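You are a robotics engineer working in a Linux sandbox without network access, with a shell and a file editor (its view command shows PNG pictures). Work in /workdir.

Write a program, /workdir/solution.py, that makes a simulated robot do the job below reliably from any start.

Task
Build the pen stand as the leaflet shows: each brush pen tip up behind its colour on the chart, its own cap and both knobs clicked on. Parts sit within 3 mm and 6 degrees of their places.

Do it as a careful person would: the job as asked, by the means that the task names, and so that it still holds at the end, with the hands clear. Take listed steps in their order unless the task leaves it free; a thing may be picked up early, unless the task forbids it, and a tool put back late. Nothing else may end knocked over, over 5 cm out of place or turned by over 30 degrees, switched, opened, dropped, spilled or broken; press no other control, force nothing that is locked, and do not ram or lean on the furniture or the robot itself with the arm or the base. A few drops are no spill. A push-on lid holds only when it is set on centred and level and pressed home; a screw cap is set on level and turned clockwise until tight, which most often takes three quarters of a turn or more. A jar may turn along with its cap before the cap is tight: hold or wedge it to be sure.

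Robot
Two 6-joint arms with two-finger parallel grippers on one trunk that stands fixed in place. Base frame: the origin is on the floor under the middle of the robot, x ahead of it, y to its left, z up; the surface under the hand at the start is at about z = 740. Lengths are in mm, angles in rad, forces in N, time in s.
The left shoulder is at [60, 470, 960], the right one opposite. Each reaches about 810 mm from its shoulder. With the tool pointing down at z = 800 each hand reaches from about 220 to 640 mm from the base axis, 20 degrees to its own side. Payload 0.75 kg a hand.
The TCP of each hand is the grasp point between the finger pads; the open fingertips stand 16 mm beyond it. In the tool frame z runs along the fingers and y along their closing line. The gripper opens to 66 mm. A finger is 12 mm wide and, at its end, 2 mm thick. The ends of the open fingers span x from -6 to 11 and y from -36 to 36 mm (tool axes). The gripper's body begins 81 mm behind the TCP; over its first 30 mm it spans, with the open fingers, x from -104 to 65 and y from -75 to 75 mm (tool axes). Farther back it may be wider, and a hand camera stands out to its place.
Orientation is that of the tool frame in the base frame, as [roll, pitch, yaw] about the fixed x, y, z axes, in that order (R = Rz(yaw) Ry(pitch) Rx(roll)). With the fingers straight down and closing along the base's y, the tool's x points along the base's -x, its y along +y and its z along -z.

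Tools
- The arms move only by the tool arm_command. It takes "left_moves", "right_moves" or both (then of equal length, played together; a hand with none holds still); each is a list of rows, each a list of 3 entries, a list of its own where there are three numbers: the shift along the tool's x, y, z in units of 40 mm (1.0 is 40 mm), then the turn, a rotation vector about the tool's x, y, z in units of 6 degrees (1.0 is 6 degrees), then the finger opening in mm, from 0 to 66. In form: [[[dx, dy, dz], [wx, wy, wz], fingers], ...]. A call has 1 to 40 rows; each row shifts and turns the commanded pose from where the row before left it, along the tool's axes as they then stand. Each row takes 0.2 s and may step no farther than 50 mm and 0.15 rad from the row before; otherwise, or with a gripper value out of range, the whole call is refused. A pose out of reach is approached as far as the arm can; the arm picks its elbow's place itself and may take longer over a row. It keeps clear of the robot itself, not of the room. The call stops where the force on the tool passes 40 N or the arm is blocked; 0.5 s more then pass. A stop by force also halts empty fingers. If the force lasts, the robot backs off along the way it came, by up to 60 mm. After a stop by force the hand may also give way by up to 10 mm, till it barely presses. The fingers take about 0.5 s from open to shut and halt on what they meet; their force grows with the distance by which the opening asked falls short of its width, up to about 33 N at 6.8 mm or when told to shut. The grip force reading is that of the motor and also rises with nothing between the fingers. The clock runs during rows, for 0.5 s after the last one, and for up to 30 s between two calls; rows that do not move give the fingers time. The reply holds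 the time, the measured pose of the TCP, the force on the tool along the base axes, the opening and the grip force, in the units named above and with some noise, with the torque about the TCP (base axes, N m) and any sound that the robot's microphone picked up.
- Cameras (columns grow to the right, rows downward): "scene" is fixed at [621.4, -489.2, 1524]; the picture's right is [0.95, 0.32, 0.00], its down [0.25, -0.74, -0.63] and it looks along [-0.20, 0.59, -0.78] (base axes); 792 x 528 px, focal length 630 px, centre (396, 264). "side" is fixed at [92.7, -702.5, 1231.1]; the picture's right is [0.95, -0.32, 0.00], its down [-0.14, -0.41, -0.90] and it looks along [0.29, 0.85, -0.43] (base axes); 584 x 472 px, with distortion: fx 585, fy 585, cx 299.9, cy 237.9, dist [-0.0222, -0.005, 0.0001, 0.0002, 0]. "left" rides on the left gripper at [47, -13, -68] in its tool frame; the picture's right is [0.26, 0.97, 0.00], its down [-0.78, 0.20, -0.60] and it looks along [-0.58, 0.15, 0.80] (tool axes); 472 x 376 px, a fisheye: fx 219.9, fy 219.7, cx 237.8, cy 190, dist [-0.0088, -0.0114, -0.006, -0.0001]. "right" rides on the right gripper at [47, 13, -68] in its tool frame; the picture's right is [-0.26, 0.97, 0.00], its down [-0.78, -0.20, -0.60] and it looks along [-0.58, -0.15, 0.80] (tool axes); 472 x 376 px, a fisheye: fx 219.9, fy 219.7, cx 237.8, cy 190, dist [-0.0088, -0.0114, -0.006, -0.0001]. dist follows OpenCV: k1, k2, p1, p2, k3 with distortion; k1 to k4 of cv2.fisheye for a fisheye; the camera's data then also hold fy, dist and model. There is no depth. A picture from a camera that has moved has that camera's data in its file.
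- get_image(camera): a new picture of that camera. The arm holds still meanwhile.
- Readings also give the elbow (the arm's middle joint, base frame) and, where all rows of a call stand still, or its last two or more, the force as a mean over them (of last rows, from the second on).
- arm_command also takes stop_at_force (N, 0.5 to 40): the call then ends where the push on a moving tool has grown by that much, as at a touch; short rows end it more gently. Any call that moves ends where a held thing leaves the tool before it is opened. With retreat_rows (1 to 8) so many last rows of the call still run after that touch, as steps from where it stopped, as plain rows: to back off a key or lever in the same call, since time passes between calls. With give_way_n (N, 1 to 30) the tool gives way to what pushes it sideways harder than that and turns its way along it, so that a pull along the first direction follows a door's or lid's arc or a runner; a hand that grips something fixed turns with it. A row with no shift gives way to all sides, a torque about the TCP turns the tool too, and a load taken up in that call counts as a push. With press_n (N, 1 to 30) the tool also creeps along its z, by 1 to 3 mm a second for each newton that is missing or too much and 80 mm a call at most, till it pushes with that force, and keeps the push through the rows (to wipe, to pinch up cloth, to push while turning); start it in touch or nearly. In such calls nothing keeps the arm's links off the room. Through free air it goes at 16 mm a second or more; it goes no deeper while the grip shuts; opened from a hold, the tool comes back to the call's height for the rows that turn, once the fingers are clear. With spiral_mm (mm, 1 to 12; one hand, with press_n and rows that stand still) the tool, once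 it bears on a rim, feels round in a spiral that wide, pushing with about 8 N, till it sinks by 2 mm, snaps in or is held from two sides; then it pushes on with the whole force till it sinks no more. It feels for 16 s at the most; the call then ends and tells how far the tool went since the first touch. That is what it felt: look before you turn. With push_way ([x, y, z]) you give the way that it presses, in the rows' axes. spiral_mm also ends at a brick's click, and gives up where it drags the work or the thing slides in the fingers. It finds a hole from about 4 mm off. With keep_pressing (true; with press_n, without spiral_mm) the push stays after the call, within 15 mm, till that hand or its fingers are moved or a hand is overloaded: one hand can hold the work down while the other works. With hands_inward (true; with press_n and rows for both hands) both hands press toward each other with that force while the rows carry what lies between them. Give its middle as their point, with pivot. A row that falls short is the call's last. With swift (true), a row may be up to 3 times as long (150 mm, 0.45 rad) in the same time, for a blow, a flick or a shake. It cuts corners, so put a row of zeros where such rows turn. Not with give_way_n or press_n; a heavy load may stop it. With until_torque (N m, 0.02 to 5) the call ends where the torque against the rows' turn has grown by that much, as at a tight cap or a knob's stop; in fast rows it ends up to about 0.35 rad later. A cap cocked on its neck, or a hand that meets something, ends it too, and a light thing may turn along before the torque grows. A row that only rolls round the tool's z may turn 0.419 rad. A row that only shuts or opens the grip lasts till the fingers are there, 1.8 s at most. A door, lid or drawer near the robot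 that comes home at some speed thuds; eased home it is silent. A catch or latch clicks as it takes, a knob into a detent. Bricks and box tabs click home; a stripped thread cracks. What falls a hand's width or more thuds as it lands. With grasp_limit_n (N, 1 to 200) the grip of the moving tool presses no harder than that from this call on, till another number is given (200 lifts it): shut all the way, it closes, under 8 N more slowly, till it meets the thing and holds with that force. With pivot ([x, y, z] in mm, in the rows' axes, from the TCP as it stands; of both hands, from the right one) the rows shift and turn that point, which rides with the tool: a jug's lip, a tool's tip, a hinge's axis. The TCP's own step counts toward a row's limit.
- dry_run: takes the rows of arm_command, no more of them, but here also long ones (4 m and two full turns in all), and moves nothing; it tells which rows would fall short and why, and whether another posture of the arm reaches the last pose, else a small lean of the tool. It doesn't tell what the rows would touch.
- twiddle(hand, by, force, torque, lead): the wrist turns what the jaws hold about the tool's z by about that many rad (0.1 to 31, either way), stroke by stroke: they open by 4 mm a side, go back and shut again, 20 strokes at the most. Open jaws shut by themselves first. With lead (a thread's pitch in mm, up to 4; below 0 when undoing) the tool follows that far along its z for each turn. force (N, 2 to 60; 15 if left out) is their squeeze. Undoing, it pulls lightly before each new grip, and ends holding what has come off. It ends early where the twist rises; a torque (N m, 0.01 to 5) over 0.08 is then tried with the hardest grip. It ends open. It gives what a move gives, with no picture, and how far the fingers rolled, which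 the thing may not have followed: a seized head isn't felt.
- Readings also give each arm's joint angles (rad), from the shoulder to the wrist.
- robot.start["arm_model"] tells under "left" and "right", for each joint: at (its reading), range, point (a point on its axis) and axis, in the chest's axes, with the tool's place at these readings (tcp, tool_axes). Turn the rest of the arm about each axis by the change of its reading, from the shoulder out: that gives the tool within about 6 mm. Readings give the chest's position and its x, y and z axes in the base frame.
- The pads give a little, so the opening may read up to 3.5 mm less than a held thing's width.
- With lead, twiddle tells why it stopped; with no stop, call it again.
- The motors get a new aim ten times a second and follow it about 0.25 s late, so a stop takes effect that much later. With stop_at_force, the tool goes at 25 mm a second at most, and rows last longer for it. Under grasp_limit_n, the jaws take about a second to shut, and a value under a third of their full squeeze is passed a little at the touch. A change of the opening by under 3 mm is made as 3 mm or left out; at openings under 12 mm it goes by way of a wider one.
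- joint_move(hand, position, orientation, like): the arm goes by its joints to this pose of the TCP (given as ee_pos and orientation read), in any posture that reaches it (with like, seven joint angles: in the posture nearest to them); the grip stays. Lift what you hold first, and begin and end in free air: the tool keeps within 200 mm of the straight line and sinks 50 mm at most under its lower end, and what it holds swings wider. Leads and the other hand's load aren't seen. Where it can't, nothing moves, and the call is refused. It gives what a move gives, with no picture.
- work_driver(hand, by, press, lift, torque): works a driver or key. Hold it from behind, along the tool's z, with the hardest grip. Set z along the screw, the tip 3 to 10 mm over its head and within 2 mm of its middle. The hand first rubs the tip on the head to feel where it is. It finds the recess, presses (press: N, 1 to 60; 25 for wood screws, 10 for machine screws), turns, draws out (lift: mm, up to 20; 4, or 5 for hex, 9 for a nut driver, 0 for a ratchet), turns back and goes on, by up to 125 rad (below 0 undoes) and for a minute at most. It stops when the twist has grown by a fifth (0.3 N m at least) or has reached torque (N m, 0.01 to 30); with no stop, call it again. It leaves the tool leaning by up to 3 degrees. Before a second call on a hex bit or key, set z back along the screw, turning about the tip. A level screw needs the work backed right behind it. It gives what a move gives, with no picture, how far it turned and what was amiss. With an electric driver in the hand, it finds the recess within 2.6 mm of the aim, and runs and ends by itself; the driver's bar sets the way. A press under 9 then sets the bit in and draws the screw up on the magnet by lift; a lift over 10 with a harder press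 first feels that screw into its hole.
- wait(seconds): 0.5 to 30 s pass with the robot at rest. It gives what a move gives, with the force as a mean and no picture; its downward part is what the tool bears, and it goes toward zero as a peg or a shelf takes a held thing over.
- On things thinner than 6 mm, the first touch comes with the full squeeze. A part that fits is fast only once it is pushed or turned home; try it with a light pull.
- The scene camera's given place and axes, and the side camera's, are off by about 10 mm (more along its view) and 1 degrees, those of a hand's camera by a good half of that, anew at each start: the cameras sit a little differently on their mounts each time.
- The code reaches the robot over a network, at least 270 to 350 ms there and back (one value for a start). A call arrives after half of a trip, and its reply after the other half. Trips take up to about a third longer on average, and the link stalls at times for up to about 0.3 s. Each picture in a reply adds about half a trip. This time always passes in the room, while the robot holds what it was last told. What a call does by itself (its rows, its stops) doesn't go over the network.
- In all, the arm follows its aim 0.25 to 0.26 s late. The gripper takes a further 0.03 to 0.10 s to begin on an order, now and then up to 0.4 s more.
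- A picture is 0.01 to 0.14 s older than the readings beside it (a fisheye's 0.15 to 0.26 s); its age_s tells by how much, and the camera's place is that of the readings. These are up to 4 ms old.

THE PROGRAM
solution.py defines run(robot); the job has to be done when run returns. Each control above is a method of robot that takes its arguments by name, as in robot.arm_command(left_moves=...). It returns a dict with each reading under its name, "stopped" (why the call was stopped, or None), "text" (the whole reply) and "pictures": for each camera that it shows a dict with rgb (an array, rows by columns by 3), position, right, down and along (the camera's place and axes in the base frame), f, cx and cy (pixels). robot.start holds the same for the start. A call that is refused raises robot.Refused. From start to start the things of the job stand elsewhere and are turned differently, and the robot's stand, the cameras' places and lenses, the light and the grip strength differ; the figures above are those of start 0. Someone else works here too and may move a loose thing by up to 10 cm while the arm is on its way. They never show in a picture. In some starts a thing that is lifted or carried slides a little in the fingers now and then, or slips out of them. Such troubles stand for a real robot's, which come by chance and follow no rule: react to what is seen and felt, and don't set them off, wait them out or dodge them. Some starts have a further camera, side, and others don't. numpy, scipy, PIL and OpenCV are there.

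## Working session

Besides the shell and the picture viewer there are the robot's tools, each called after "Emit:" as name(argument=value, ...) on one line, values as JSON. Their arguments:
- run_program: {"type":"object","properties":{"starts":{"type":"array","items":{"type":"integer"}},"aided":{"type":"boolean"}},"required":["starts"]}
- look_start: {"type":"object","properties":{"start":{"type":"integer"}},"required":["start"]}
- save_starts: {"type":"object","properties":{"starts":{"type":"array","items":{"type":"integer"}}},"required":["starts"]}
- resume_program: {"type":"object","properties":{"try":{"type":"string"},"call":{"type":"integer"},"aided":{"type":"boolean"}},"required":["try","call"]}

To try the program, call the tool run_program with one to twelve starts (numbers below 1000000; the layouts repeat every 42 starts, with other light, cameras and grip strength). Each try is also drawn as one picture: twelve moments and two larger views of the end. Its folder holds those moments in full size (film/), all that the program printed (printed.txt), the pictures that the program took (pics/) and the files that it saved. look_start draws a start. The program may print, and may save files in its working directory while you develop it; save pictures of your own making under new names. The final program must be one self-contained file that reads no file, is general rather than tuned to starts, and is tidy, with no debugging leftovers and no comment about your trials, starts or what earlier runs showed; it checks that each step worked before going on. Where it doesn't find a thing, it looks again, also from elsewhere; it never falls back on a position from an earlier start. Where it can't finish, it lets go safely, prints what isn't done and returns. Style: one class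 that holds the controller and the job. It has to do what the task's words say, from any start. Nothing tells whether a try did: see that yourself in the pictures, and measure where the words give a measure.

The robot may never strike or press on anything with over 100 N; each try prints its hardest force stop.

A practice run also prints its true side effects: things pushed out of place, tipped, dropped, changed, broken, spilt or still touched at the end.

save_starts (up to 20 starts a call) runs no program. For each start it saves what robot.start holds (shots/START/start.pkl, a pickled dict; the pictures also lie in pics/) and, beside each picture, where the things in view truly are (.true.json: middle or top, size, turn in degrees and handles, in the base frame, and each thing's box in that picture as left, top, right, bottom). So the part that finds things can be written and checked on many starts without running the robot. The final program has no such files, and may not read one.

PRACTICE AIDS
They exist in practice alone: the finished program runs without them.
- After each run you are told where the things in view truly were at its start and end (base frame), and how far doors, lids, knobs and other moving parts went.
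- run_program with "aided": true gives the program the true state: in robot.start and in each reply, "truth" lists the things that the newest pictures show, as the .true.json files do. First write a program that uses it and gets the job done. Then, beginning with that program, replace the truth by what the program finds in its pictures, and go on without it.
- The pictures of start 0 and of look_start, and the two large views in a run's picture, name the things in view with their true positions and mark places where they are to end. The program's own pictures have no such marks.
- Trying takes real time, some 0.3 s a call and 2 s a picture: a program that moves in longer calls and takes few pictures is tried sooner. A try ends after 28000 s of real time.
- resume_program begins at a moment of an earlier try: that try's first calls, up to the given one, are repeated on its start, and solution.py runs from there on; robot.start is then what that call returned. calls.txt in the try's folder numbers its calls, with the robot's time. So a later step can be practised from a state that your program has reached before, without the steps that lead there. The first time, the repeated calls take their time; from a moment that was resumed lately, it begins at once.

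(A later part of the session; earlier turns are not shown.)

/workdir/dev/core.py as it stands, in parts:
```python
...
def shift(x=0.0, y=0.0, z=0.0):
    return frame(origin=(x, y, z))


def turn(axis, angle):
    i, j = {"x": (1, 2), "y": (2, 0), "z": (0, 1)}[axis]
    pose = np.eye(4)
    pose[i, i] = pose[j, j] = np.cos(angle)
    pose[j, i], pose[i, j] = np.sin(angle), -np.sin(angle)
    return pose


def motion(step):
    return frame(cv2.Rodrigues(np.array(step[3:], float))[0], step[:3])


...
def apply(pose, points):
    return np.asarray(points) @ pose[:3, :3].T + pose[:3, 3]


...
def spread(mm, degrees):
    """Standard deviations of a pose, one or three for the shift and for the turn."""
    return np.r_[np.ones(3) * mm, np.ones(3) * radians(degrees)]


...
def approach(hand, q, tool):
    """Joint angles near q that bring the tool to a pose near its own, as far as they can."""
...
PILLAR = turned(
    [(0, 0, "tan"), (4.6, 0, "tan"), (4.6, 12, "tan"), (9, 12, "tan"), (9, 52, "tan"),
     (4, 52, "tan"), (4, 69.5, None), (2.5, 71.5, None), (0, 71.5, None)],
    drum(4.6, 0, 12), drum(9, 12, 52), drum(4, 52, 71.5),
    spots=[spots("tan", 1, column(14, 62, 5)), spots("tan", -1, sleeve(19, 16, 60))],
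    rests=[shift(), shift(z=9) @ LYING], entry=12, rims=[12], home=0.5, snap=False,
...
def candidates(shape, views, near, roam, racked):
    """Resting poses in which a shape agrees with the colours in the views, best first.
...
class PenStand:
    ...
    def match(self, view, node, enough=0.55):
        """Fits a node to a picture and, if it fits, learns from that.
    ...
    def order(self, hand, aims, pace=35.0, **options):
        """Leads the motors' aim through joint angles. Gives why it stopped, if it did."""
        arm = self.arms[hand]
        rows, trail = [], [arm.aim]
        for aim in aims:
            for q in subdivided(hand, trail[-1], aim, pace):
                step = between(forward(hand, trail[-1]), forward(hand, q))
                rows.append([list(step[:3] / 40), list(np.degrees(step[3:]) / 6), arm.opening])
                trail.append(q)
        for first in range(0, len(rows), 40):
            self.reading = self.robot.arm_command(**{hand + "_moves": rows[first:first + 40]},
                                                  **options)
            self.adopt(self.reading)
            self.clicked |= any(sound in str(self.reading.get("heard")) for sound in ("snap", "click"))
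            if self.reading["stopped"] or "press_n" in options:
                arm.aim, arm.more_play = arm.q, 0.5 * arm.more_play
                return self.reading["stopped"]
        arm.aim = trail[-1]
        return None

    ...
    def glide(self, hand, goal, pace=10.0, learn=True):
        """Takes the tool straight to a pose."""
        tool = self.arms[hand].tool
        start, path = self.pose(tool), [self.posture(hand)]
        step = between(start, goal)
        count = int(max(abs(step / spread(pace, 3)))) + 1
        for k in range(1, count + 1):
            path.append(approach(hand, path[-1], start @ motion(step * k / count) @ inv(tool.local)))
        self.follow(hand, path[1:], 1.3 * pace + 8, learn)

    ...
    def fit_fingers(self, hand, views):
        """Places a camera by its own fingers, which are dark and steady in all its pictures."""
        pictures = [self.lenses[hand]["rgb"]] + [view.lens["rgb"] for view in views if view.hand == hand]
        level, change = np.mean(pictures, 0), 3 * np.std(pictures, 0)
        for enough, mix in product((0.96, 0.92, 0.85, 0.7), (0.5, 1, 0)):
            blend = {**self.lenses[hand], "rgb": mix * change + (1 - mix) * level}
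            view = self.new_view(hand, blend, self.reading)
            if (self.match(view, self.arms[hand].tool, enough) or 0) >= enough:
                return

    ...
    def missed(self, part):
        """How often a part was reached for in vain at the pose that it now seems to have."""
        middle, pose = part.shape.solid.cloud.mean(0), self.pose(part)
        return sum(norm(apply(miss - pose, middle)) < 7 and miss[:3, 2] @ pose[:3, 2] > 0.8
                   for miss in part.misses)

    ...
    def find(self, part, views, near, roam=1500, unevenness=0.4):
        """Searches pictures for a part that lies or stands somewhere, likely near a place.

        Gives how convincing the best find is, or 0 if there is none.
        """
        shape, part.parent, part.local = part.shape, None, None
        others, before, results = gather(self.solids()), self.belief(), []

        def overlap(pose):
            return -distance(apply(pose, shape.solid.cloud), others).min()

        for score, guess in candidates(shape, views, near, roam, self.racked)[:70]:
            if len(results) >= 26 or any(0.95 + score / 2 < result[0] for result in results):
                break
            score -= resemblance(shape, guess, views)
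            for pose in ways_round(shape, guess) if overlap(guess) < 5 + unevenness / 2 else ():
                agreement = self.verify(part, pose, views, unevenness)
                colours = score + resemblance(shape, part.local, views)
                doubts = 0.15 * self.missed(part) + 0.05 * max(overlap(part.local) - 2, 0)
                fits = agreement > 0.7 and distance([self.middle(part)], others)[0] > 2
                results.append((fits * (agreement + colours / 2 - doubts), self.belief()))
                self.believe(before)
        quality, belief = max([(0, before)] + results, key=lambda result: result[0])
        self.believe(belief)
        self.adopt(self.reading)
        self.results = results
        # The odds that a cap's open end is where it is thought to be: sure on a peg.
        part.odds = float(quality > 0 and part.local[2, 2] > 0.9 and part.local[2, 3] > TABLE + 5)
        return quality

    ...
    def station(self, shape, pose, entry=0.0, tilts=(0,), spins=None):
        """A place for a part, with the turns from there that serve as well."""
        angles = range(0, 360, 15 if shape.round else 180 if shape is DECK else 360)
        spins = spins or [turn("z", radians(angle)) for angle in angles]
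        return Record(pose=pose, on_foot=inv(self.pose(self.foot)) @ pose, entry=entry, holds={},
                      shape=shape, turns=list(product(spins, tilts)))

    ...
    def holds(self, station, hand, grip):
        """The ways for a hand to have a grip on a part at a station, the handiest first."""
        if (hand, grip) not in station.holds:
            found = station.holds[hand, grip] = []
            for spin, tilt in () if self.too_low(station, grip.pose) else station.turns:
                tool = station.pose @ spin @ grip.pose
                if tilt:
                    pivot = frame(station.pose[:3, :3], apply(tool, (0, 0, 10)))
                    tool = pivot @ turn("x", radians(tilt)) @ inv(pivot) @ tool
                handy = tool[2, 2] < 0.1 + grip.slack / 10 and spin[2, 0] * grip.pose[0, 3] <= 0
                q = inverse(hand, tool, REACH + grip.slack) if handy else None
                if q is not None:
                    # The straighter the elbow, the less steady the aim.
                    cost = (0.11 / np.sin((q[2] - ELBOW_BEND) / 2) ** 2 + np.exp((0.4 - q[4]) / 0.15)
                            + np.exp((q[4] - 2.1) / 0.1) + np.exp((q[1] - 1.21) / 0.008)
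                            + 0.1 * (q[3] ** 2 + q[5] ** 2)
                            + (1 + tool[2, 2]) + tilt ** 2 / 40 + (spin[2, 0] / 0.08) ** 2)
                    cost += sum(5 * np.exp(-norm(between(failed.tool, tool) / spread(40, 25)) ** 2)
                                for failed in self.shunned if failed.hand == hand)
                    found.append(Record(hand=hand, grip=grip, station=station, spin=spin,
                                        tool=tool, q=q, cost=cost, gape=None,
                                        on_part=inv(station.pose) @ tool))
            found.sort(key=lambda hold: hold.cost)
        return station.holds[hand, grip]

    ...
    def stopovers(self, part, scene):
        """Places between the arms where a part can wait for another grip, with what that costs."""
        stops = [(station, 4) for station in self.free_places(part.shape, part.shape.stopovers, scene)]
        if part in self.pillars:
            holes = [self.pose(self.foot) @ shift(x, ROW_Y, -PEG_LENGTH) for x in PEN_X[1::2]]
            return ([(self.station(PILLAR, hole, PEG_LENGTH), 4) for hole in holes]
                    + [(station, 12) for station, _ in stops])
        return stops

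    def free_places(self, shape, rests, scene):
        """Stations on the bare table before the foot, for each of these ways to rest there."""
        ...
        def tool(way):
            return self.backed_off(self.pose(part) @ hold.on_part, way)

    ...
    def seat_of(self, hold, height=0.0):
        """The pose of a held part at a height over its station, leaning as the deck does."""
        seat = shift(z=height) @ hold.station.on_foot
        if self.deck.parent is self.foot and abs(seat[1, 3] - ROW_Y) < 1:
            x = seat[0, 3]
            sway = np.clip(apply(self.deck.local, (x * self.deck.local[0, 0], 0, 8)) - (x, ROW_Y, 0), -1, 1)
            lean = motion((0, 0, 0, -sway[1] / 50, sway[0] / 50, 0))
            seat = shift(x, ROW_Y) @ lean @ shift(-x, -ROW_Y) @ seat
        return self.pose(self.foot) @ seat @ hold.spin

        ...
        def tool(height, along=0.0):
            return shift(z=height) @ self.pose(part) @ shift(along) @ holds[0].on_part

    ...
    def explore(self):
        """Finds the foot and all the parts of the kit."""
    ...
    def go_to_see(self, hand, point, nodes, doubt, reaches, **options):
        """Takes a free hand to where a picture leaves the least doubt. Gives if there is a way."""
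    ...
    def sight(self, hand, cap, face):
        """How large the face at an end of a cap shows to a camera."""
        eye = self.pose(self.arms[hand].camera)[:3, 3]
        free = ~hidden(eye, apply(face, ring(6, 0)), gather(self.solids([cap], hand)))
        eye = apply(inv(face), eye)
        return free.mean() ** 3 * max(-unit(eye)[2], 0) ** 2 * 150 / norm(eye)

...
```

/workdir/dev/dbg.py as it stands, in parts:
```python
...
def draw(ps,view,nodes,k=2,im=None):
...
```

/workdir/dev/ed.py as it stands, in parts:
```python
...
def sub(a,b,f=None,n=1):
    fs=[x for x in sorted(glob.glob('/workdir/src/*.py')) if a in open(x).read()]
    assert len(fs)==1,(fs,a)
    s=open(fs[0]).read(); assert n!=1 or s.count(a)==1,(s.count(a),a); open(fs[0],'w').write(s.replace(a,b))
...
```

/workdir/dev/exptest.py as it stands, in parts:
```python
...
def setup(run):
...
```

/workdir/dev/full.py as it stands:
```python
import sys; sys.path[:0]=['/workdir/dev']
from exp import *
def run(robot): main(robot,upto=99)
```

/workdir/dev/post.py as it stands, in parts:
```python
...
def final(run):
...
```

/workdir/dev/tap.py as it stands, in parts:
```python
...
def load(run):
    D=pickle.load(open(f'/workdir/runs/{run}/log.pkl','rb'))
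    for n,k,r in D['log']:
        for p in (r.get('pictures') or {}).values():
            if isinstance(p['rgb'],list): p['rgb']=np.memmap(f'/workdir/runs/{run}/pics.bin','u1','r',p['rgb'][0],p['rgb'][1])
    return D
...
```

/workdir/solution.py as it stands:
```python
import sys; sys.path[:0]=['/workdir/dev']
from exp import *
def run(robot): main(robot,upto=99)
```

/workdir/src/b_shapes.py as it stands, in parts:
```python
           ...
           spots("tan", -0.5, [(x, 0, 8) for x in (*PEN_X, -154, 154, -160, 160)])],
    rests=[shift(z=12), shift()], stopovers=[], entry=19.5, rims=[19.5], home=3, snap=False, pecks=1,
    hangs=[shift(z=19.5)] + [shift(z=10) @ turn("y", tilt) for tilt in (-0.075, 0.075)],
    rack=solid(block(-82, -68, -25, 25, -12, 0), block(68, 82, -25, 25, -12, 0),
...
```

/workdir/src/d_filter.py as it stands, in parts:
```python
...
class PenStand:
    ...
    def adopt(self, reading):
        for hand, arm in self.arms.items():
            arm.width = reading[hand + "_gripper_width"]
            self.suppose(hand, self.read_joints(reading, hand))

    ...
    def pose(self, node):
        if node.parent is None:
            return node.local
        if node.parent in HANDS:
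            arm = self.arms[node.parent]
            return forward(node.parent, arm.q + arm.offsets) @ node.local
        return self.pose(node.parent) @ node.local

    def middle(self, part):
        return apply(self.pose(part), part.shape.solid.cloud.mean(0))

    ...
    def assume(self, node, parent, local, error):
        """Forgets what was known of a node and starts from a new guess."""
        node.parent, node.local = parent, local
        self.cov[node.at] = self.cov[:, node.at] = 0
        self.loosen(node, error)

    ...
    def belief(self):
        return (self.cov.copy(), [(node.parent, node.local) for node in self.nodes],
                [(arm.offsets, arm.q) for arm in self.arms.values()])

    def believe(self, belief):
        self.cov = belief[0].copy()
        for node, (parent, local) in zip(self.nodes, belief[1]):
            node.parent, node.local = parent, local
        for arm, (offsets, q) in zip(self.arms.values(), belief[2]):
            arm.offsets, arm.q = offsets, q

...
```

```bash
cd /workdir; cat src/i_job.py src/z_run.py
```

```text
    # ------------------------------------------------------------ the job

    def fence(self, points):
        """The leaflet's easel and the ground beside the kit, which reaches to these points."""
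        kit = self.kit = np.vstack([self.kit, points])
        x, y, _ = kit[0]
        right, left = kit[:, 1].min() - 35, kit[:, 1].max() + 35
        edge = kit[(kit[:, 0] > x + 140) & (kit[:, 1] < y - 150), 1].max(initial=y - 330) + 20
        easel = (oblong(x + 160, x + 400, edge, y + 280, 0),
                 oblong(x + 315, x + 400, edge, y + 280, 270))
        return solid(easel, block(x - 260, x + 400, left, 900, 0, 35),
                     block(x - 30, x + 400, left + 40, 900, 0, 115),
                     block(x - 260, x + 400, -900, right, 0, 40),
                     block(x + 40, x + 400, -900, right, 0, 60),
                     block(x + 10, x + 400, -900, np.clip(right, y - 438, y - 400), 0, 95),
                     pitch=20), shift(z=TABLE)

    def furnish(self):
        """Marks what stands round the kit, and the racks under its parts, as taken."""
        found = [part for part in self.parts if part.local is not None]
        self.kit = self.foot.local[None, :3, 3]
        cloud = np.vstack([apply(part.local, part.shape.solid.cloud) for part in found])
        self.furniture = [self.fence(cloud), (STAND, np.eye(4))]
        self.furniture += [(part.shape.rack, part.local) for part in found if part.shape.rack
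                           and part.local[2, 3] > TABLE + (13 if part in self.pens else 2.5)]
        knobs = [knob.local[:3, 3] for knob in self.knobs
                 if knob in found and knob.local[2, 3] > TABLE + 10]
        if len(knobs) == 2:
            dx, dy, _ = (knobs[0] - knobs[1]) * np.sign(knobs[0][1] - knobs[1][1])
            self.furniture.append((KNOB_RACK,
                                   shift(*np.mean(knobs, 0)) @ turn("z", -np.arctan2(dx, dy))))
        caps = np.array([cap.local[:2, 3] for cap in self.caps
                         if cap in found and cap.local[2, 2] > 0.9 and cap.local[2, 3] > TABLE + 5])
        if len(caps) > 1:
            caps = caps[np.argsort(caps[:, 1])]
            way, span = unit(caps[-1] - caps[0]), round(norm(caps[-1] - caps[0]) / 40)
            for k in range(span - 6, 7):
                self.furniture.append((PEG, shift(*caps[0] + 40 * k * way, TABLE)
                                       @ turn("z", -np.arctan2(*way))))

    def look_around(self, x, y, span=45):
        """Close pictures of a place on the table, from the nearer free hand."""
        hand = min(HANDS, key=lambda hand: (bool(self.arms[hand].holds), y * SIDE[hand]))
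        self.arms[hand].opening = OPEN
        self.rest(OTHER[hand])
        return [self.prepare(self.overview(hand, x + dx, y + dy, 215))
                for dx, dy in ((-30, -span), (40, 0), (-30, span))]

    def locate(self, part):
        """Finds a part: where it was last, then all over the table, then lying askew."""
        near, places = part.last, [part.last]
        views = self.look_around(*near)
        if self.find(part, views, near, 700) > SURE:
            return
        views += [self.prepare(view) for view in self.survey()]
        for _, pose in candidates(part.shape, views, near, 700, self.racked)[:8]:
            if len(places) < 3 and min(norm(pose[:2, 3] - places, axis=1)) > 70:
                places.append(pose[:2, 3])
                views += self.look_around(*places[-1])
        quality, belief = self.find(part, views, near, 700), self.belief()
        if quality < SURE and self.find(part, views, near, 700, 7) < quality + 0.08:
            self.believe(belief)
            if not quality:
                raise Trouble(f"the {part.name} is not to be seen")

    def locate_foot(self):
        """Finds the foot again after it was moved, by guesses ever farther from where it was."""
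        last, fits = self.foot.local, []
        offsets = sorted(product(range(-120, 121, 24), repeat=2), key=norm)
        for view in self.look_around(*last[:2, 3]):
            self.adopt(view.reading)
            before = self.belief()
            for x, y in offsets:
                self.assume(self.foot, None, last @ shift(x, y), spread((12, 12, 0.3), (0.1, 0.1, 6)))
                share = self.match(view, self.foot, 0.7) or 0
                if share >= 0.7:
                    fits.append((share + (self.match(view, self.foot, 0.7) or 0), self.belief()))
                self.believe(before)
                if fits and fits[-1][0] > 1.92:
                    break
            if max((fit[0] for fit in fits), default=0) > 1.7:
                break
        if fits:
            self.believe(max(fits, key=lambda fit: fit[0])[1])
        self.adopt(self.reading)
        if not fits:
            raise Trouble("the foot is not to be seen")

    def explore(self):
        """Finds the foot and all the parts of the kit."""
        views, qualities = self.calibrate(), {}

        def search(part):
            roam = 700 if part in self.pens + self.caps else 1500
            qualities[part] = self.find(part, views, part.last, roam)

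        for group in ([self.deck], [self.chart], self.pens, self.caps, self.pillars, self.knobs):
            for part in group:
                part.last = self.foot.local[:2, 3]
                qualities[part] = self.find(part, views, part.last)
            places = [self.middle(part)[:2] for part in group if qualities[part]]
            if len(places) > 2:
                near = np.median(places, 0)
                views += self.look_around(*near, 100)
                for part in group:
                    part.last = near
                    search(part)
        # One part may have been taken for another: of the doubtful ones, the best find goes first.
        doubtful = [part for part, quality in qualities.items() if quality < SURE + 0.15]
        if len(doubtful) > 1:
            for part in doubtful:
                part.local = None
            before = self.belief()
            for part in doubtful:
                search(part)
                self.believe(before)
            for part in sorted(doubtful, key=qualities.get, reverse=True):
                search(part)
        self.note('found', *[f'{p.name} {q:.2f}' for p, q in qualities.items() if q < 1.1])
        self.furnish()
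        for part, quality in qualities.items():
            if quality < SURE:
                with suppress(Trouble):  # it is searched for again when its turn comes
                    self.locate(part)
                self.furnish()
        gaps = distance(GRID.reshape(-1, 3) + (0, 0, 3), gather(self.furniture))
        self.racked = gaps.reshape(self.racked.shape) < 10

    def recover(self, trouble):
        """Gets the hands clear after a step went wrong, and forgets where lost things were."""
        lost = [trouble.part] if isinstance(trouble, Lost) else []
        for hand, arm in self.arms.items():
            if arm.holds and not self.gripping(hand):
                lost.append(arm.holds)
                self.set_fingers(hand, min(max(arm.width, arm.grip.width) + 10, OPEN))
                self.assume(arm.holds, None, self.pose(arm.holds), np.zeros(6))
                arm.holds = None
        for part in set(lost) - {self.foot}:
            self.forget(part)
        for hand, arm in self.arms.items():
            tool = self.pose(arm.tool)
            if (clearance(self.moving_solid(hand), tool, self.surroundings(hand)) < 15
                    or isinstance(trouble, Blocked) and trouble.hand == hand):
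                self.rise(hand, arm.holds.shape.entry + 20 if arm.holds else 40)
        if self.foot in lost:
            self.locate_foot()

    def go_to_see(self, hand, point, nodes, doubt, reaches, **options):
        """Takes a free hand to where a picture leaves the least doubt. Gives if there is a way."""
        self.arms[hand].opening = OPEN
        q = self.vantage(hand, point, nodes, doubt, reaches, **options)
        if q is None or self.route(hand, q) is None:
            return False
        self.travel(hand, q)
        return True

    def sight(self, hand, cap, face):
        """How large the face at an end of a cap shows to a camera."""
        eye = self.pose(self.arms[hand].camera)[:3, 3]
        free = ~hidden(eye, apply(face, ring(6, 0)), gather(self.solids([cap], hand)))
        eye = apply(inv(face), eye)
        return free.mean() ** 3 * max(-unit(eye)[2], 0) ** 2 * 150 / norm(eye)

    def orient(self, cap):
        """Finds out which end of a cap is the open one, by the shade in its hollow."""
        free = [hand for hand in HANDS if not self.arms[hand].holds]
        for sign, end in ((1, np.eye(4)), (-1, CAP_REVERSED)):
            face = self.pose(cap) @ end
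            for hand in sorted(free, key=lambda hand: face[:3, 2] @ (shoulder(hand) - face[:3, 3])):
                if abs(cap.odds) >= 1:
                    break
                if OTHER[hand] in free:
                    self.rest(OTHER[hand])
                if self.go_to_see(hand, face[:3, 3], [], lambda: 1 - 12 * self.sight(hand, cap, face),
                                  (115, 140, 170, 210), rolls=(-60, 0, 60), limit=0):
                    view = self.take_view(hand)
                    share = self.match(view, cap, 0.7) or 0
                    self.note('end', view, cap, end, self.sight(hand, cap, face))
                    if share >= 0.7:
                        seen = self.relation(self.arms[hand].camera, cap)[0] @ end
                        weight = 20 * min(self.sight(hand, cap, face), 0.5)
                        cap.odds += sign * weight * (hollowness(view, seen) - 0.15)
        self.note('odds', cap.odds)
        if cap.odds < 0:
            carry = adjoint(inv(CAP_REVERSED))
            self.cov[cap.at] = carry @ self.cov[cap.at]
            self.cov[:, cap.at] = self.cov[:, cap.at] @ carry.T
            cap.local, cap.odds = cap.local @ CAP_REVERSED, -cap.odds

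    def seated(self, part, place, hand, foot_in_doubt=True):
        """Checks by sight whether a part sits at its place or hangs above it."""
        error = spread((0.8, 0.8, 1), (1.2, 1.2, 0 if part.shape.round else 0.2))
        if part is self.chart:
            error = spread((1.2, 0.6, 0.4), (1.5, 0.2, 0.2))
        views, weights, fits = [], [], []
        for eye in (hand, hand, OTHER[hand]):
            self.assume(part, self.foot, place, error)
            if views:
                self.rest(OTHER[eye])
                if not self.go_to_see(eye, self.middle(part), [self.foot, part],
                                      lambda: 3 * self.doubt(part), (150, 200, 270)):
                    continue
            views.append(self.take_view(eye))
            if not self.sight_landmarks(views[-1], but=part) and foot_in_doubt and len(views) > 1:
                self.locate_foot()
                return self.seated(part, place, hand, False)
            edges = self.outline(views[-1], part, self.relation(self.arms[eye].camera, part)[0])
            weights.append(len(edges.points) if edges else 1)
            before, fits = self.belief(), []
            for hang in (np.eye(4), *part.shape.hangs):
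                self.assume(part, self.foot, place @ hang, error)
                shares = [self.rematch(view, part) or 0 for view in views]
                fits.append(Record(mean=np.average(shares, weights=weights), best=max(shares),
                                   belief=self.belief()))
                self.believe(before)
            fits[0].mean += 0.3 if self.clicked and part.shape.snap else 0.07
            self.note('seated', views[-1], part, fits)
            if fits[0].best > 0.7 and all(fits[0].mean > fit.mean + 0.15 for fit in fits[1:]):
                break
        likeliest = max(fits, key=lambda fit: fit.mean)
        self.believe(likeliest.belief)
        if likeliest.best < 0.6:
            raise Lost(part)
        return likeliest is fits[0]

    def settle(self, part, seat, hand):
        """Gives whether a part is home, after a nudge if it has not clicked or the chart hangs."""
        done = self.seated(part, seat, hand)
        if part.shape.snap and not self.clicked:
            return self.seated(part, seat, self.nudge(part))
        for _ in range(3):
            if part is self.chart and not done:
                done = self.seated(part, seat, self.nudge(part))
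        return done

    def install(self, part, place):
        """Takes a part to its place on the foot, over stopovers and mishaps."""
        self.shunned, self.stalls = [], 0
        for _ in range(14):
            if part.local is None:
                self.locate(part)
            if part in self.caps and part.odds < 1:
                self.orient(part)
            goal = self.station(part.shape, self.pose(self.foot) @ place, part.shape.entry,
                                spins=CHART_ENTRIES if part is self.chart else None)
            hold = self.plan(part, goal)
            if not hold and not part.parent:
                if not self.missed(part):  # something else may have been taken for it
                    part.misses.append(part.local)
                    self.forget(part)
                    continue
                self.furniture[0] = self.fence(apply(part.local, part.shape.solid.cloud))
                hold = self.plan(part, goal)
            if not hold:
                raise Trouble(f"no grip takes the {part.name} to its place")
            self.note('plan', part, hold, hold.station is goal)
            try:
                if not self.holder(part):
                    self.take(part, hold)
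                    continue
                self.put(part, hold)
                seat = place if part is self.chart else place @ hold.spin
                if hold.station is not goal:
                    continue
                if self.settle(part, seat, hold.hand):
                    return
            except (Trouble, self.robot.Refused) as trouble:
                self.note('TROUBLE', trouble)
                self.recover(trouble)
            self.shunned.append(hold)
        raise Trouble(f"the {part.name} does not get to its place")

    def put_aside(self, part):
        """Frees the hand that holds a part: puts that on the table, or where it came from."""
        scene, hand = self.obstacles(part), self.holder(part)
        tool = frame(self.pose(self.arms[hand].tool)[:3, :3])
        lowest = apply(tool, self.moving_solid(hand).cloud)[:, 2].min()
        as_it_is = shift(z=1 - lowest) @ tool @ part.local
        for station in (*self.free_places(part.shape, part.shape.stopovers, scene),
                        self.station(part.shape, part.source),
                        *self.free_places(part.shape, [as_it_is], scene)):
            if self.holder(part):
                _, holds = self.best_leg([station], self.as_held(hand), scene)
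                try:
                    if holds:
                        self.put(part, holds[0], fussy=False)
                except (Trouble, self.robot.Refused) as trouble:
                    self.recover(trouble)
        if self.holder(part):  # as a last resort, it is set down on whatever is below
            tool, body = self.pose(self.arms[hand].tool), self.moving_solid(hand)
            drop = next(drop for drop in range(0, 900, 3)
                        if clearance(body, shift(z=-drop) @ tool, scene) < 2)
            with suppress(Trouble):
                self.glide(hand, shift(z=-drop) @ tool, learn=False)
            self.release(hand, 12)

    def steps(self):
        """The steps of the leaflet, each a list of parts with their places on the foot."""
        ends = sorted(PILLAR_X, key=lambda x: -x * self.foot.local[1, 0])
        pillars, knobs = (sorted(pair, key=lambda part: 0 if part.local is None else -part.local[1, 3])
                          for pair in (self.pillars, self.knobs))
        return [[(pillar, shift(x, ROW_Y, -PEG_LENGTH)) for pillar, x in zip(pillars, ends)],
                [(self.deck, shift(0, ROW_Y, DECK_Z))],
                [(knob, shift(x, ROW_Y, DECK_Z + DECK_THICKNESS)) for knob, x in zip(knobs, ends)],
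                [(self.chart, shift(0, SLOT_Y, -HOLE_DEPTH))],
                [(pen, shift(x, ROW_Y, -HOLE_DEPTH)) for pen, x in zip(self.pens, PEN_X)],
                [(cap, shift(x, ROW_Y, CAP_Z)) for cap, x in zip(self.caps, PEN_X)]]

    def carry_out(self, step):
        """Installs the parts of a step. One that gives trouble is tried again after the others."""
        for part, place in 2 * step:
            try:
                if part not in self.done:
                    self.install(part, place)
                    self.done.append(part)
            except (Trouble, self.robot.Refused) as trouble:
                print(f"Trouble: {trouble}.")
                if self.holder(part):
                    self.put_aside(part)
        return all(part in self.done for part, _ in step)

    def build(self):
        try:
            self.explore()
            for step in self.steps():
                if not self.carry_out(step):
                    break
        except (Trouble, self.robot.Refused) as trouble:
            print(f"Trouble: {trouble}.")
        for hand in HANDS:
            try:
                self.rest(hand)
            except (Trouble, self.robot.Refused) as trouble:
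                print(f"The {hand} hand stays where it is: {trouble}.")
        missing = [part.name for part in self.parts if part not in self.done]
        print("Not in place: " + ", ".join(missing) if missing else "The pen stand is built.")

def run(robot):
    PenStand(robot).build()
```

```bash
cd /workdir; cat > build.py <<'E'
import glob,sys,re
s=''.join(open(f).read() for f in sorted(glob.glob('/workdir/src/[a-y]_*.py')))
s=s.rstrip('\n')+'\n\n\n'+open('/workdir/src/z_run.py').read()
open('/workdir/dev/core.py','w').write(s)
t=''.join(l for l in s.splitlines(True) if not re.match(r'\s*self\.(note\(|results = )',l))
open('/workdir/dev/final.py','w').write(t)
if len(sys.argv)>1: open('/workdir/solution.py','w').write(t)
print(len(t.splitlines()),'lines')
E
python3 build.py; awk 'length>100{print FILENAME": "FNR": "length}' dev/final.py; python3 -m pyflakes dev/final.py 2>&1 | head; cat dev/ed.py; cat dev/sum.sh; nproc; tail -n +17 /tmp/exptest1.txt
```

```text
2239 lines
dev/final.py: 426: 101
dev/final.py: 1052: 103
dev/final.py: 1095: 101
dev/final.py: 1292: 105
dev/final.py: 1437: 101
dev/final.py: 1505: 103
dev/final.py: 1724: 108
dev/final.py: 1979: 102
dev/final.py: 2078: 102
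dev/final.py: 2199: 103
python3.13: No module named pyflakes
import glob
def sub(a,b,f=None,n=1):
    fs=[x for x in sorted(glob.glob('/workdir/src/*.py')) if a in open(x).read()]
    assert len(fs)==1,(fs,a)
    s=open(fs[0]).read(); assert n!=1 or s.count(a)==1,(s.count(a),a); open(fs[0],'w').write(s.replace(a,b))
def method(name,text):
    import re
    for x in sorted(glob.glob('/workdir/src/*.py')):
        s=open(x).read(); m=re.search(r'^    def '+name+r'\(.*?(?=^    (def |@|# ---)|\Z)',s,re.S|re.M)
        if m: open(x,'w').write(s[:m.start()]+(text.strip('\n')+'\n\n' if text else '')+s[m.end():]); return
    assert 0,name
#!/bin/bash
for d in /workdir/runs/$1_*; do echo "== $(basename $d) done $(grep -c '=== done' $d/notes.txt) felt $(grep -c felt $d/notes.txt) push $(grep -c '] push' $d/notes.txt)"; grep -E "TROU|found| find|odds|TEXT" $d/notes.txt | grep -v -E "heard: (snap|click)'\]|first touch" | cut -c1-${2:-130} | head -${3:-14}; done
2
```

```bash
cd /workdir; cat > /tmp/e.py <<'E'
import sys; sys.path[:0]=['/workdir/dev']
from ed import *
sub('''    rests=[shift(z=12), shift()], stopovers=[], entry=19.5, rims=[19.5], home=3, snap=False, pecks=1,
    hangs=[shift(z=19.5)] + [shift(z=10) @ turn("y", tilt) for tilt in (-0.075, 0.075)],''','''    rests=[shift(z=12), shift()], stopovers=[], entry=19.5, rims=[19.5], home=3, snap=False,
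    pecks=1, hangs=[shift(z=19.5)] + [shift(z=10) @ turn("y", tilt) for tilt in (-0.075, 0.075)],''')
sub('''            self.clicked |= any(sound in str(self.reading.get("heard")) for sound in ("snap", "click"))
''','''            heard = str(self.reading.get("heard"))
            self.clicked |= "snap" in heard or "click" in heard
''')
sub('''            path.append(approach(hand, path[-1], start @ motion(step * k / count) @ inv(tool.local)))
''','''            aim = start @ motion(step * k / count) @ inv(tool.local)
            path.append(approach(hand, path[-1], aim))
''')
sub('''        pictures = [self.lenses[hand]["rgb"]] + [view.lens["rgb"] for view in views if view.hand == hand]
''','''        pictures = [self.lenses[hand]["rgb"]]
        pictures += [view.lens["rgb"] for view in views if view.hand == hand]
''')
sub('''                    cost = (0.11 / np.sin((q[2] - ELBOW_BEND) / 2) ** 2 + np.exp((0.4 - q[4]) / 0.15)
                            + np.exp((q[4] - 2.1) / 0.1) + np.exp((q[1] - 1.21) / 0.008)
                            + 0.1 * (q[3] ** 2 + q[5] ** 2)
''','''                    cost = (0.11 / np.sin((q[2] - ELBOW_BEND) / 2) ** 2
                            + np.exp((0.4 - q[4]) / 0.15) + np.exp((q[4] - 2.1) / 0.1)
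                            + np.exp((q[1] - 1.21) / 0.008) + 0.1 * (q[3] ** 2 + q[5] ** 2)
''')
sub('''        stops = [(station, 4) for station in self.free_places(part.shape, part.shape.stopovers, scene)]
        if part in self.pillars:
            holes = [self.pose(self.foot) @ shift(x, ROW_Y, -PEG_LENGTH) for x in PEN_X[1::2]]
            return ([(self.station(PILLAR, hole, PEG_LENGTH), 4) for hole in holes]
                    + [(station, 12) for station, _ in stops])
        return stops
''','''        places = self.free_places(part.shape, part.shape.stopovers, scene)
        if part in self.pillars:
            holes = [self.pose(self.foot) @ shift(x, ROW_Y, -PEG_LENGTH) for x in PEN_X[1::2]]
            return ([(self.station(PILLAR, hole, PEG_LENGTH), 4) for hole in holes]
                    + [(station, 12) for station in places])
        return [(station, 4) for station in places]
''')
sub('''            sway = np.clip(apply(self.deck.local, (x * self.deck.local[0, 0], 0, 8)) - (x, ROW_Y, 0), -1, 1)
''','''            above = apply(self.deck.local, (x * self.deck.local[0, 0], 0, 8))
            sway = np.clip(above - (x, ROW_Y, 0), -1, 1)
''')
sub('''                self.assume(self.foot, None, last @ shift(x, y), spread((12, 12, 0.3), (0.1, 0.1, 6)))
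''','''                self.assume(self.foot, None, last @ shift(x, y), error)
''')
sub('''        last, fits = self.foot.local, []
''','''        last, error, fits = self.foot.local, spread((12, 12, 0.3), (0.1, 0.1, 6)), []
''')
sub('''                if self.go_to_see(hand, face[:3, 3], [], lambda: 1 - 12 * self.sight(hand, cap, face),
''','''                if self.go_to_see(hand, face[:3, 3], [],
                                  lambda: 1 - 12 * self.sight(hand, cap, face),
''')
sub('''        pillars, knobs = (sorted(pair, key=lambda part: 0 if part.local is None else -part.local[1, 3])
                          for pair in (self.pillars, self.knobs))
''','''        pillars, knobs = (
            sorted(pair, key=lambda part: 0 if part.local is None else -part.local[1, 3])
            for pair in (self.pillars, self.knobs))
''')
E
python3 /tmp/e.py; python3 build.py;  awk 'length>100{print FILENAME": "FNR": "length}' dev/final.py; sleep 420; tail -n +17 /tmp/exptest1.txt
```

```text
2245 lines
038_start18 51s pink cap 1.06
038_start20 43s 
038_start21 118s orange pen 0.99 | blue pen 1.07 | pink pen 1.04 | orange cap 1.07 | yellow cap 1.07
038_start22 45s 
038_start25 43s 
038_start26 53s 
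038_start29 70s pink pen 1.03
038_start54 49s 
040_start31 47s 
040_start32 44s 
040_start33 47s 
040_start34 62s orange cap 1.08
040_start36 45s 
040_start37 53s 
040_start38 38s 
040_start40 40s 
041_start33 44s pillar 1.09 OFF247 ax[ 0. -1.  0.]
```

```bash
cd /workdir; cat dev/exptest.py; tail -n +34 /tmp/exptest1.txt; grep -E "find|found" runs/041_start33/notes.txt | head -20; python3 - <<'E'
import json,glob
for f in sorted(glob.glob('/workdir/shots/33/pics/*.true.json'))[:4]:
    T=json.load(open(f)); T=T if isinstance(T,list) else T.get('things',T)
    print(f,[(t['name'][-18:],[round(x) for x in t.get('centre',t.get('top',[0]))]) for t in T if 'pillar' in t['name'] or 'cap' in t['name']])
E
```

```text
import sys; sys.path[:0]=['/workdir/dev']
from exp import *
from multiprocessing import Pool
import core
def mid(p,T): c=p.shape.solid.cloud; return apply(T,(c.max(0)+c.min(0))/2)
def setup(run):
    D=load(run); S=pickle.load(open(f'runs/{run}/snaps.pkl','rb'))
    ps=Dev(Replay(D)); ps.seen=[]; ps.shown=[]; ps.log=lambda *a:0; first=min(S); F,R=ps.furniture,ps.racked; ps.restore(S[first]); ps.todo=[]; views=[]
    ps.furniture,ps.racked=F,R
    for c,(n,k,r) in enumerate(D['log'][:first],1):
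        if 'left_ee_pos' in r: ps.reading=r
        if n=='get_image' and len(views)<26:
            ps.adopt(ps.reading); hand=k['camera']; views.append(ps.prepare(ps.new_view(hand,unpack(r)['pictures'][hand],ps.reading)))
    was={p:p.local for p in ps.parts}
    for p in ps.parts[1:]: p.local=None
    return ps,D,views,was
def one(run):
    t=time.time(); ps,D,views,was=setup(run); extra=[views[20:23],views[23:26]]
    ps.calibrate=lambda:views[:12]; ps.look_around=lambda *a:extra.pop(0); ps.locate=lambda p:None
    Q={}; f0=ps.find
    def find(p,*a): Q[p]=f0(p,*a); return Q[p]
    ps.find=find; ps.explore(); out=[]
    T=util.truth(int(run.split('start')[1])%42); off=mid(ps.foot,ps.foot.local)-T[0]['centre']
    for p in ps.parts[1:]:
        if p.local is None: out.append(p.name+' MISSING'); continue
        key=p.name.replace(' pen',' brush pen').replace(' cap',' brush pen cap'); tt=[np.array(t['centre'])+off for t in T if t['name'].endswith(key)]
        e=min(norm(mid(p,p.local)-c) for c in tt) if tt else norm(mid(p,p.local)-mid(p,was[p]))*2 if was[p] is not None else 99
        if e>9 or Q[p]<1.1 or (p in ps.pillars and p.local[2,2]<.8): out.append(f"{p.name} {Q[p]:.2f}"+(f" OFF{e:.0f}" if e>9 else '')+(f" ax{p.local[:3,2].round(1)}" if p in ps.pillars and p.local[2,2]<.8 else ''))
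    return f"{run} {time.time()-t:.0f}s "+' | '.join(out)
if __name__=='__main__':
    with Pool(2) as P:
        for s in P.imap(one,sys.argv[1:]): print(s,flush=True)
041_start40 40s 
041_start41 49s pink cap 1.06
041_start45 46s 
041_start51 44s pillar 1.25 ax[-0.4 -0.9  0. ]
041_start52 39s 
041_start58 39s pink cap 1.10
[56] found pillar 0.97 orange cap 0.85
[175]  find pillar 3 1.14 true [658, -211, 776] t0 est [669.2 -202.5 775.5] up 1.00
[181]  find pillar 3 1.13 true [658, -211, 776] t0 est [665.8 -201.9 775.6] up 1.00
/workdir/shots/33/pics/000_left.true.json [('pillar', [658, -211, 776]), ('pillar', [518, -2, 776]), ('pillar knob', [396, -287, 765]), ('pillar knob', [415, -344, 765]), ('red brush pen cap', [233, -170, 768]), ('ange brush pen cap', [237, -290, 768])]
/workdir/shots/33/pics/000_right.true.json [('pillar', [658, -211, 776]), ('pillar', [518, -2, 776]), ('pillar knob', [396, -287, 765]), ('pillar knob', [415, -344, 765]), ('red brush pen cap', [233, -170, 768]), ('ange brush pen cap', [237, -290, 768])]
/workdir/shots/33/pics/000_scene.true.json [('pillar', [658, -211, 776]), ('pillar', [518, -2, 776]), ('pillar knob', [396, -287, 765]), ('pillar knob', [415, -344, 765]), ('red brush pen cap', [233, -170, 768]), ('ange brush pen cap', [237, -290, 768])]
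/workdir/shots/33/pics/000_side.true.json [('pillar', [658, -211, 776]), ('pillar', [518, -2, 776]), ('pillar knob', [396, -287, 765]), ('pillar knob', [415, -344, 765]), ('red brush pen cap', [233, -170, 768]), ('ange brush pen cap', [237, -290, 768])]
```

```bash
cd /workdir; cat > /tmp/t.py <<'E'
import sys; sys.path[:0]=['/workdir/dev']
from exptest import *
ps,D,views,was=setup('041_start33'); extra=[views[20:23],views[23:26]]
ps.calibrate=lambda:views[:12]; ps.look_around=lambda *a:extra.pop(0); ps.locate=lambda p:None
f0=ps.find
def find(p,vs,*a):
    q=f0(p,vs,*a)
    if p in ps.pillars:
        b=ps.belief(); print('find',len(vs),round(q,2))
        for sc,bel in ps.results:
            ps.believe(bel); print('   ',round(sc,2),ps.middle(p).round(),p.local[:3,2].round(1))
        ps.believe(b)
        print('cands',[(round(s,2),g[:3,3].round().tolist()) for s,g in candidates(PILLAR,vs,a[0],1500,ps.racked)[:70] if norm(g[:2,3]-(665,-205))<50])
    return q
ps.find=find; ps.explore()
ims=[]
for p in ps.pillars:
  for v in sorted(views[:12]+views[20:26],key=lambda v:norm(v.pose[:3,3]-ps.middle(p)))[:2]:
    ps.adopt(v.reading); ims.append(cv2.resize(draw(ps,v,ps.pillars),(708,564)))
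cv2.imwrite('v/a.png',np.vstack([np.hstack(ims[:2]),np.hstack(ims[2:])])[...,::-1])
E
python3 /tmp/t.py
```

```text
find 18 1.26
    1.26 [524.   4. 775.] [0. 0. 1.]
    0.0 [297. 441. 749.] [-0.  1.  0.]
    0.0 [297. 435. 749.] [ 0. -1. -0.]
    0.0 [297. 453. 749.] [-0.  1.  0.]
    0.0 [297. 447. 749.] [ 0. -1. -0.]
    0.0 [312. 461. 749.] [-0.  1.  0.]
    0.0 [297. 459. 749.] [ 0. -1. -0.]
    0.0 [297. 449. 749.] [ 0. -1.  0.]
    0.0 [312. 459. 749.] [-0.  1.  0.]
    0.0 [365. 459. 749.] [-0.  1.  0.]
    0.0 [366. 456. 749.] [ 0. -1. -0.]
    0.0 [363. 474. 749.] [-0.  1.  0.]
    0.0 [366. 466. 749.] [ 0. -1. -0.]
    0.0 [297. 461. 749.] [ 0. -1.  0.]
    0.0 [315. 470. 749.] [ 0.1  1.  -0. ]
cands [(np.float64(0.58), [666.0, -200.0, 740.0])]
find 18 1.08
    0.0 [524.   4. 775.] [-0. -0.  1.]
    0.0 [297. 441. 749.] [-0.  1.  0.]
    0.0 [297. 435. 749.] [ 0. -1. -0.]
    0.0 [297. 453. 749.] [-0.  1.  0.]
    0.0 [297. 447. 749.] [ 0. -1. -0.]
    0.0 [297. 465. 749.] [-0.  1.  0.]
    0.0 [297. 459. 749.] [ 0. -1. -0.]
    0.0 [297. 449. 749.] [ 0. -1.  0.]
    0.0 [301. 449. 749.] [-0.2  1.   0. ]
    0.0 [363. 474. 749.] [-0.  1.  0.]
    0.0 [363. 468. 749.] [ 0. -1. -0.]
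    0.0 [297. 461. 749.] [ 0. -1.  0.]
    0.0 [297. 467. 749.] [-0.  1. -0.]
    0.0 [297. 480. 749.] [-0.  1.  0.]
    0.0 [297. 474. 749.] [ 0. -1. -0.]
    0.0 [363. 479. 749.] [ 0. -1.  0.]
    0.0 [363. 485. 749.] [-0.  1. -0.]
    0.0 [ 318. -158.  749.] [-0.2  1.  -0. ]
    0.0 [ 315. -171.  749.] [ 0. -1. -0.]
    1.08 [ 315. -125.  749.] [ 0. -1.  0.]
    0.0 [ 315. -118.  749.] [0.1 1.  0. ]
    0.99 [ 665. -203.  775.] [0. 0. 1.]
    0.82 [ 315. -133.  749.] [-0.1  1.   0. ]
    0.0 [ 315. -133.  749.] [ 0.1 -1.  -0. ]
    0.0 [ 315. -181.  749.] [ 0. -1.  0.]
    0.0 [ 315. -175.  749.] [-0.  1. -0.]
cands [(np.float64(0.58), [663.0, -200.0, 740.0])]
```

View /workdir/v/a.png

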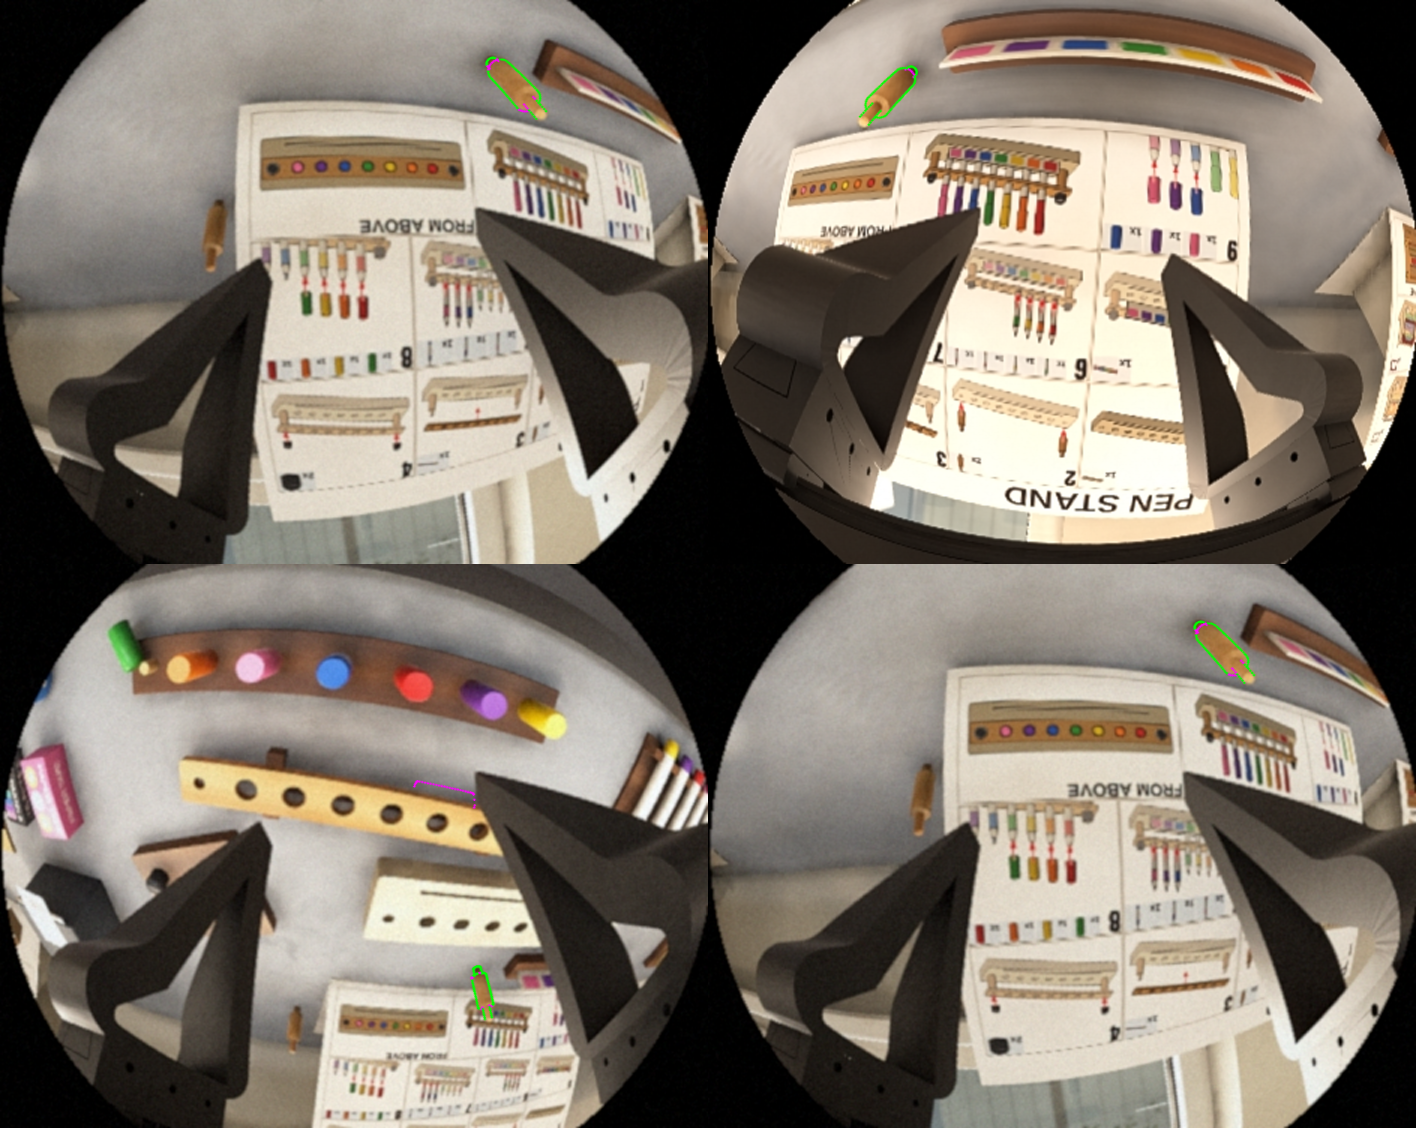

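```bash
cd /workdir; cat > /tmp/e.py <<'E'
import sys; sys.path[:0]=['/workdir/dev']
from ed import *
sub('''                doubts = 0.15 * self.missed(part) + 0.05 * max(overlap(part.local) - 2, 0)
''','''                doubts = 0.15 * self.missed(part) + 0.05 * max(overlap(part.local) - 2, 0)
                # The deck's edge looks much like a pillar that lies along it.
                doubts += 0.15 * (shape is PILLAR and overlap(part.local) > -10)
''')
E
python3 /tmp/e.py; python3 build.py; pkill -f exptest; cp dev/full.py solution.py
```

```text
2247 lines
```

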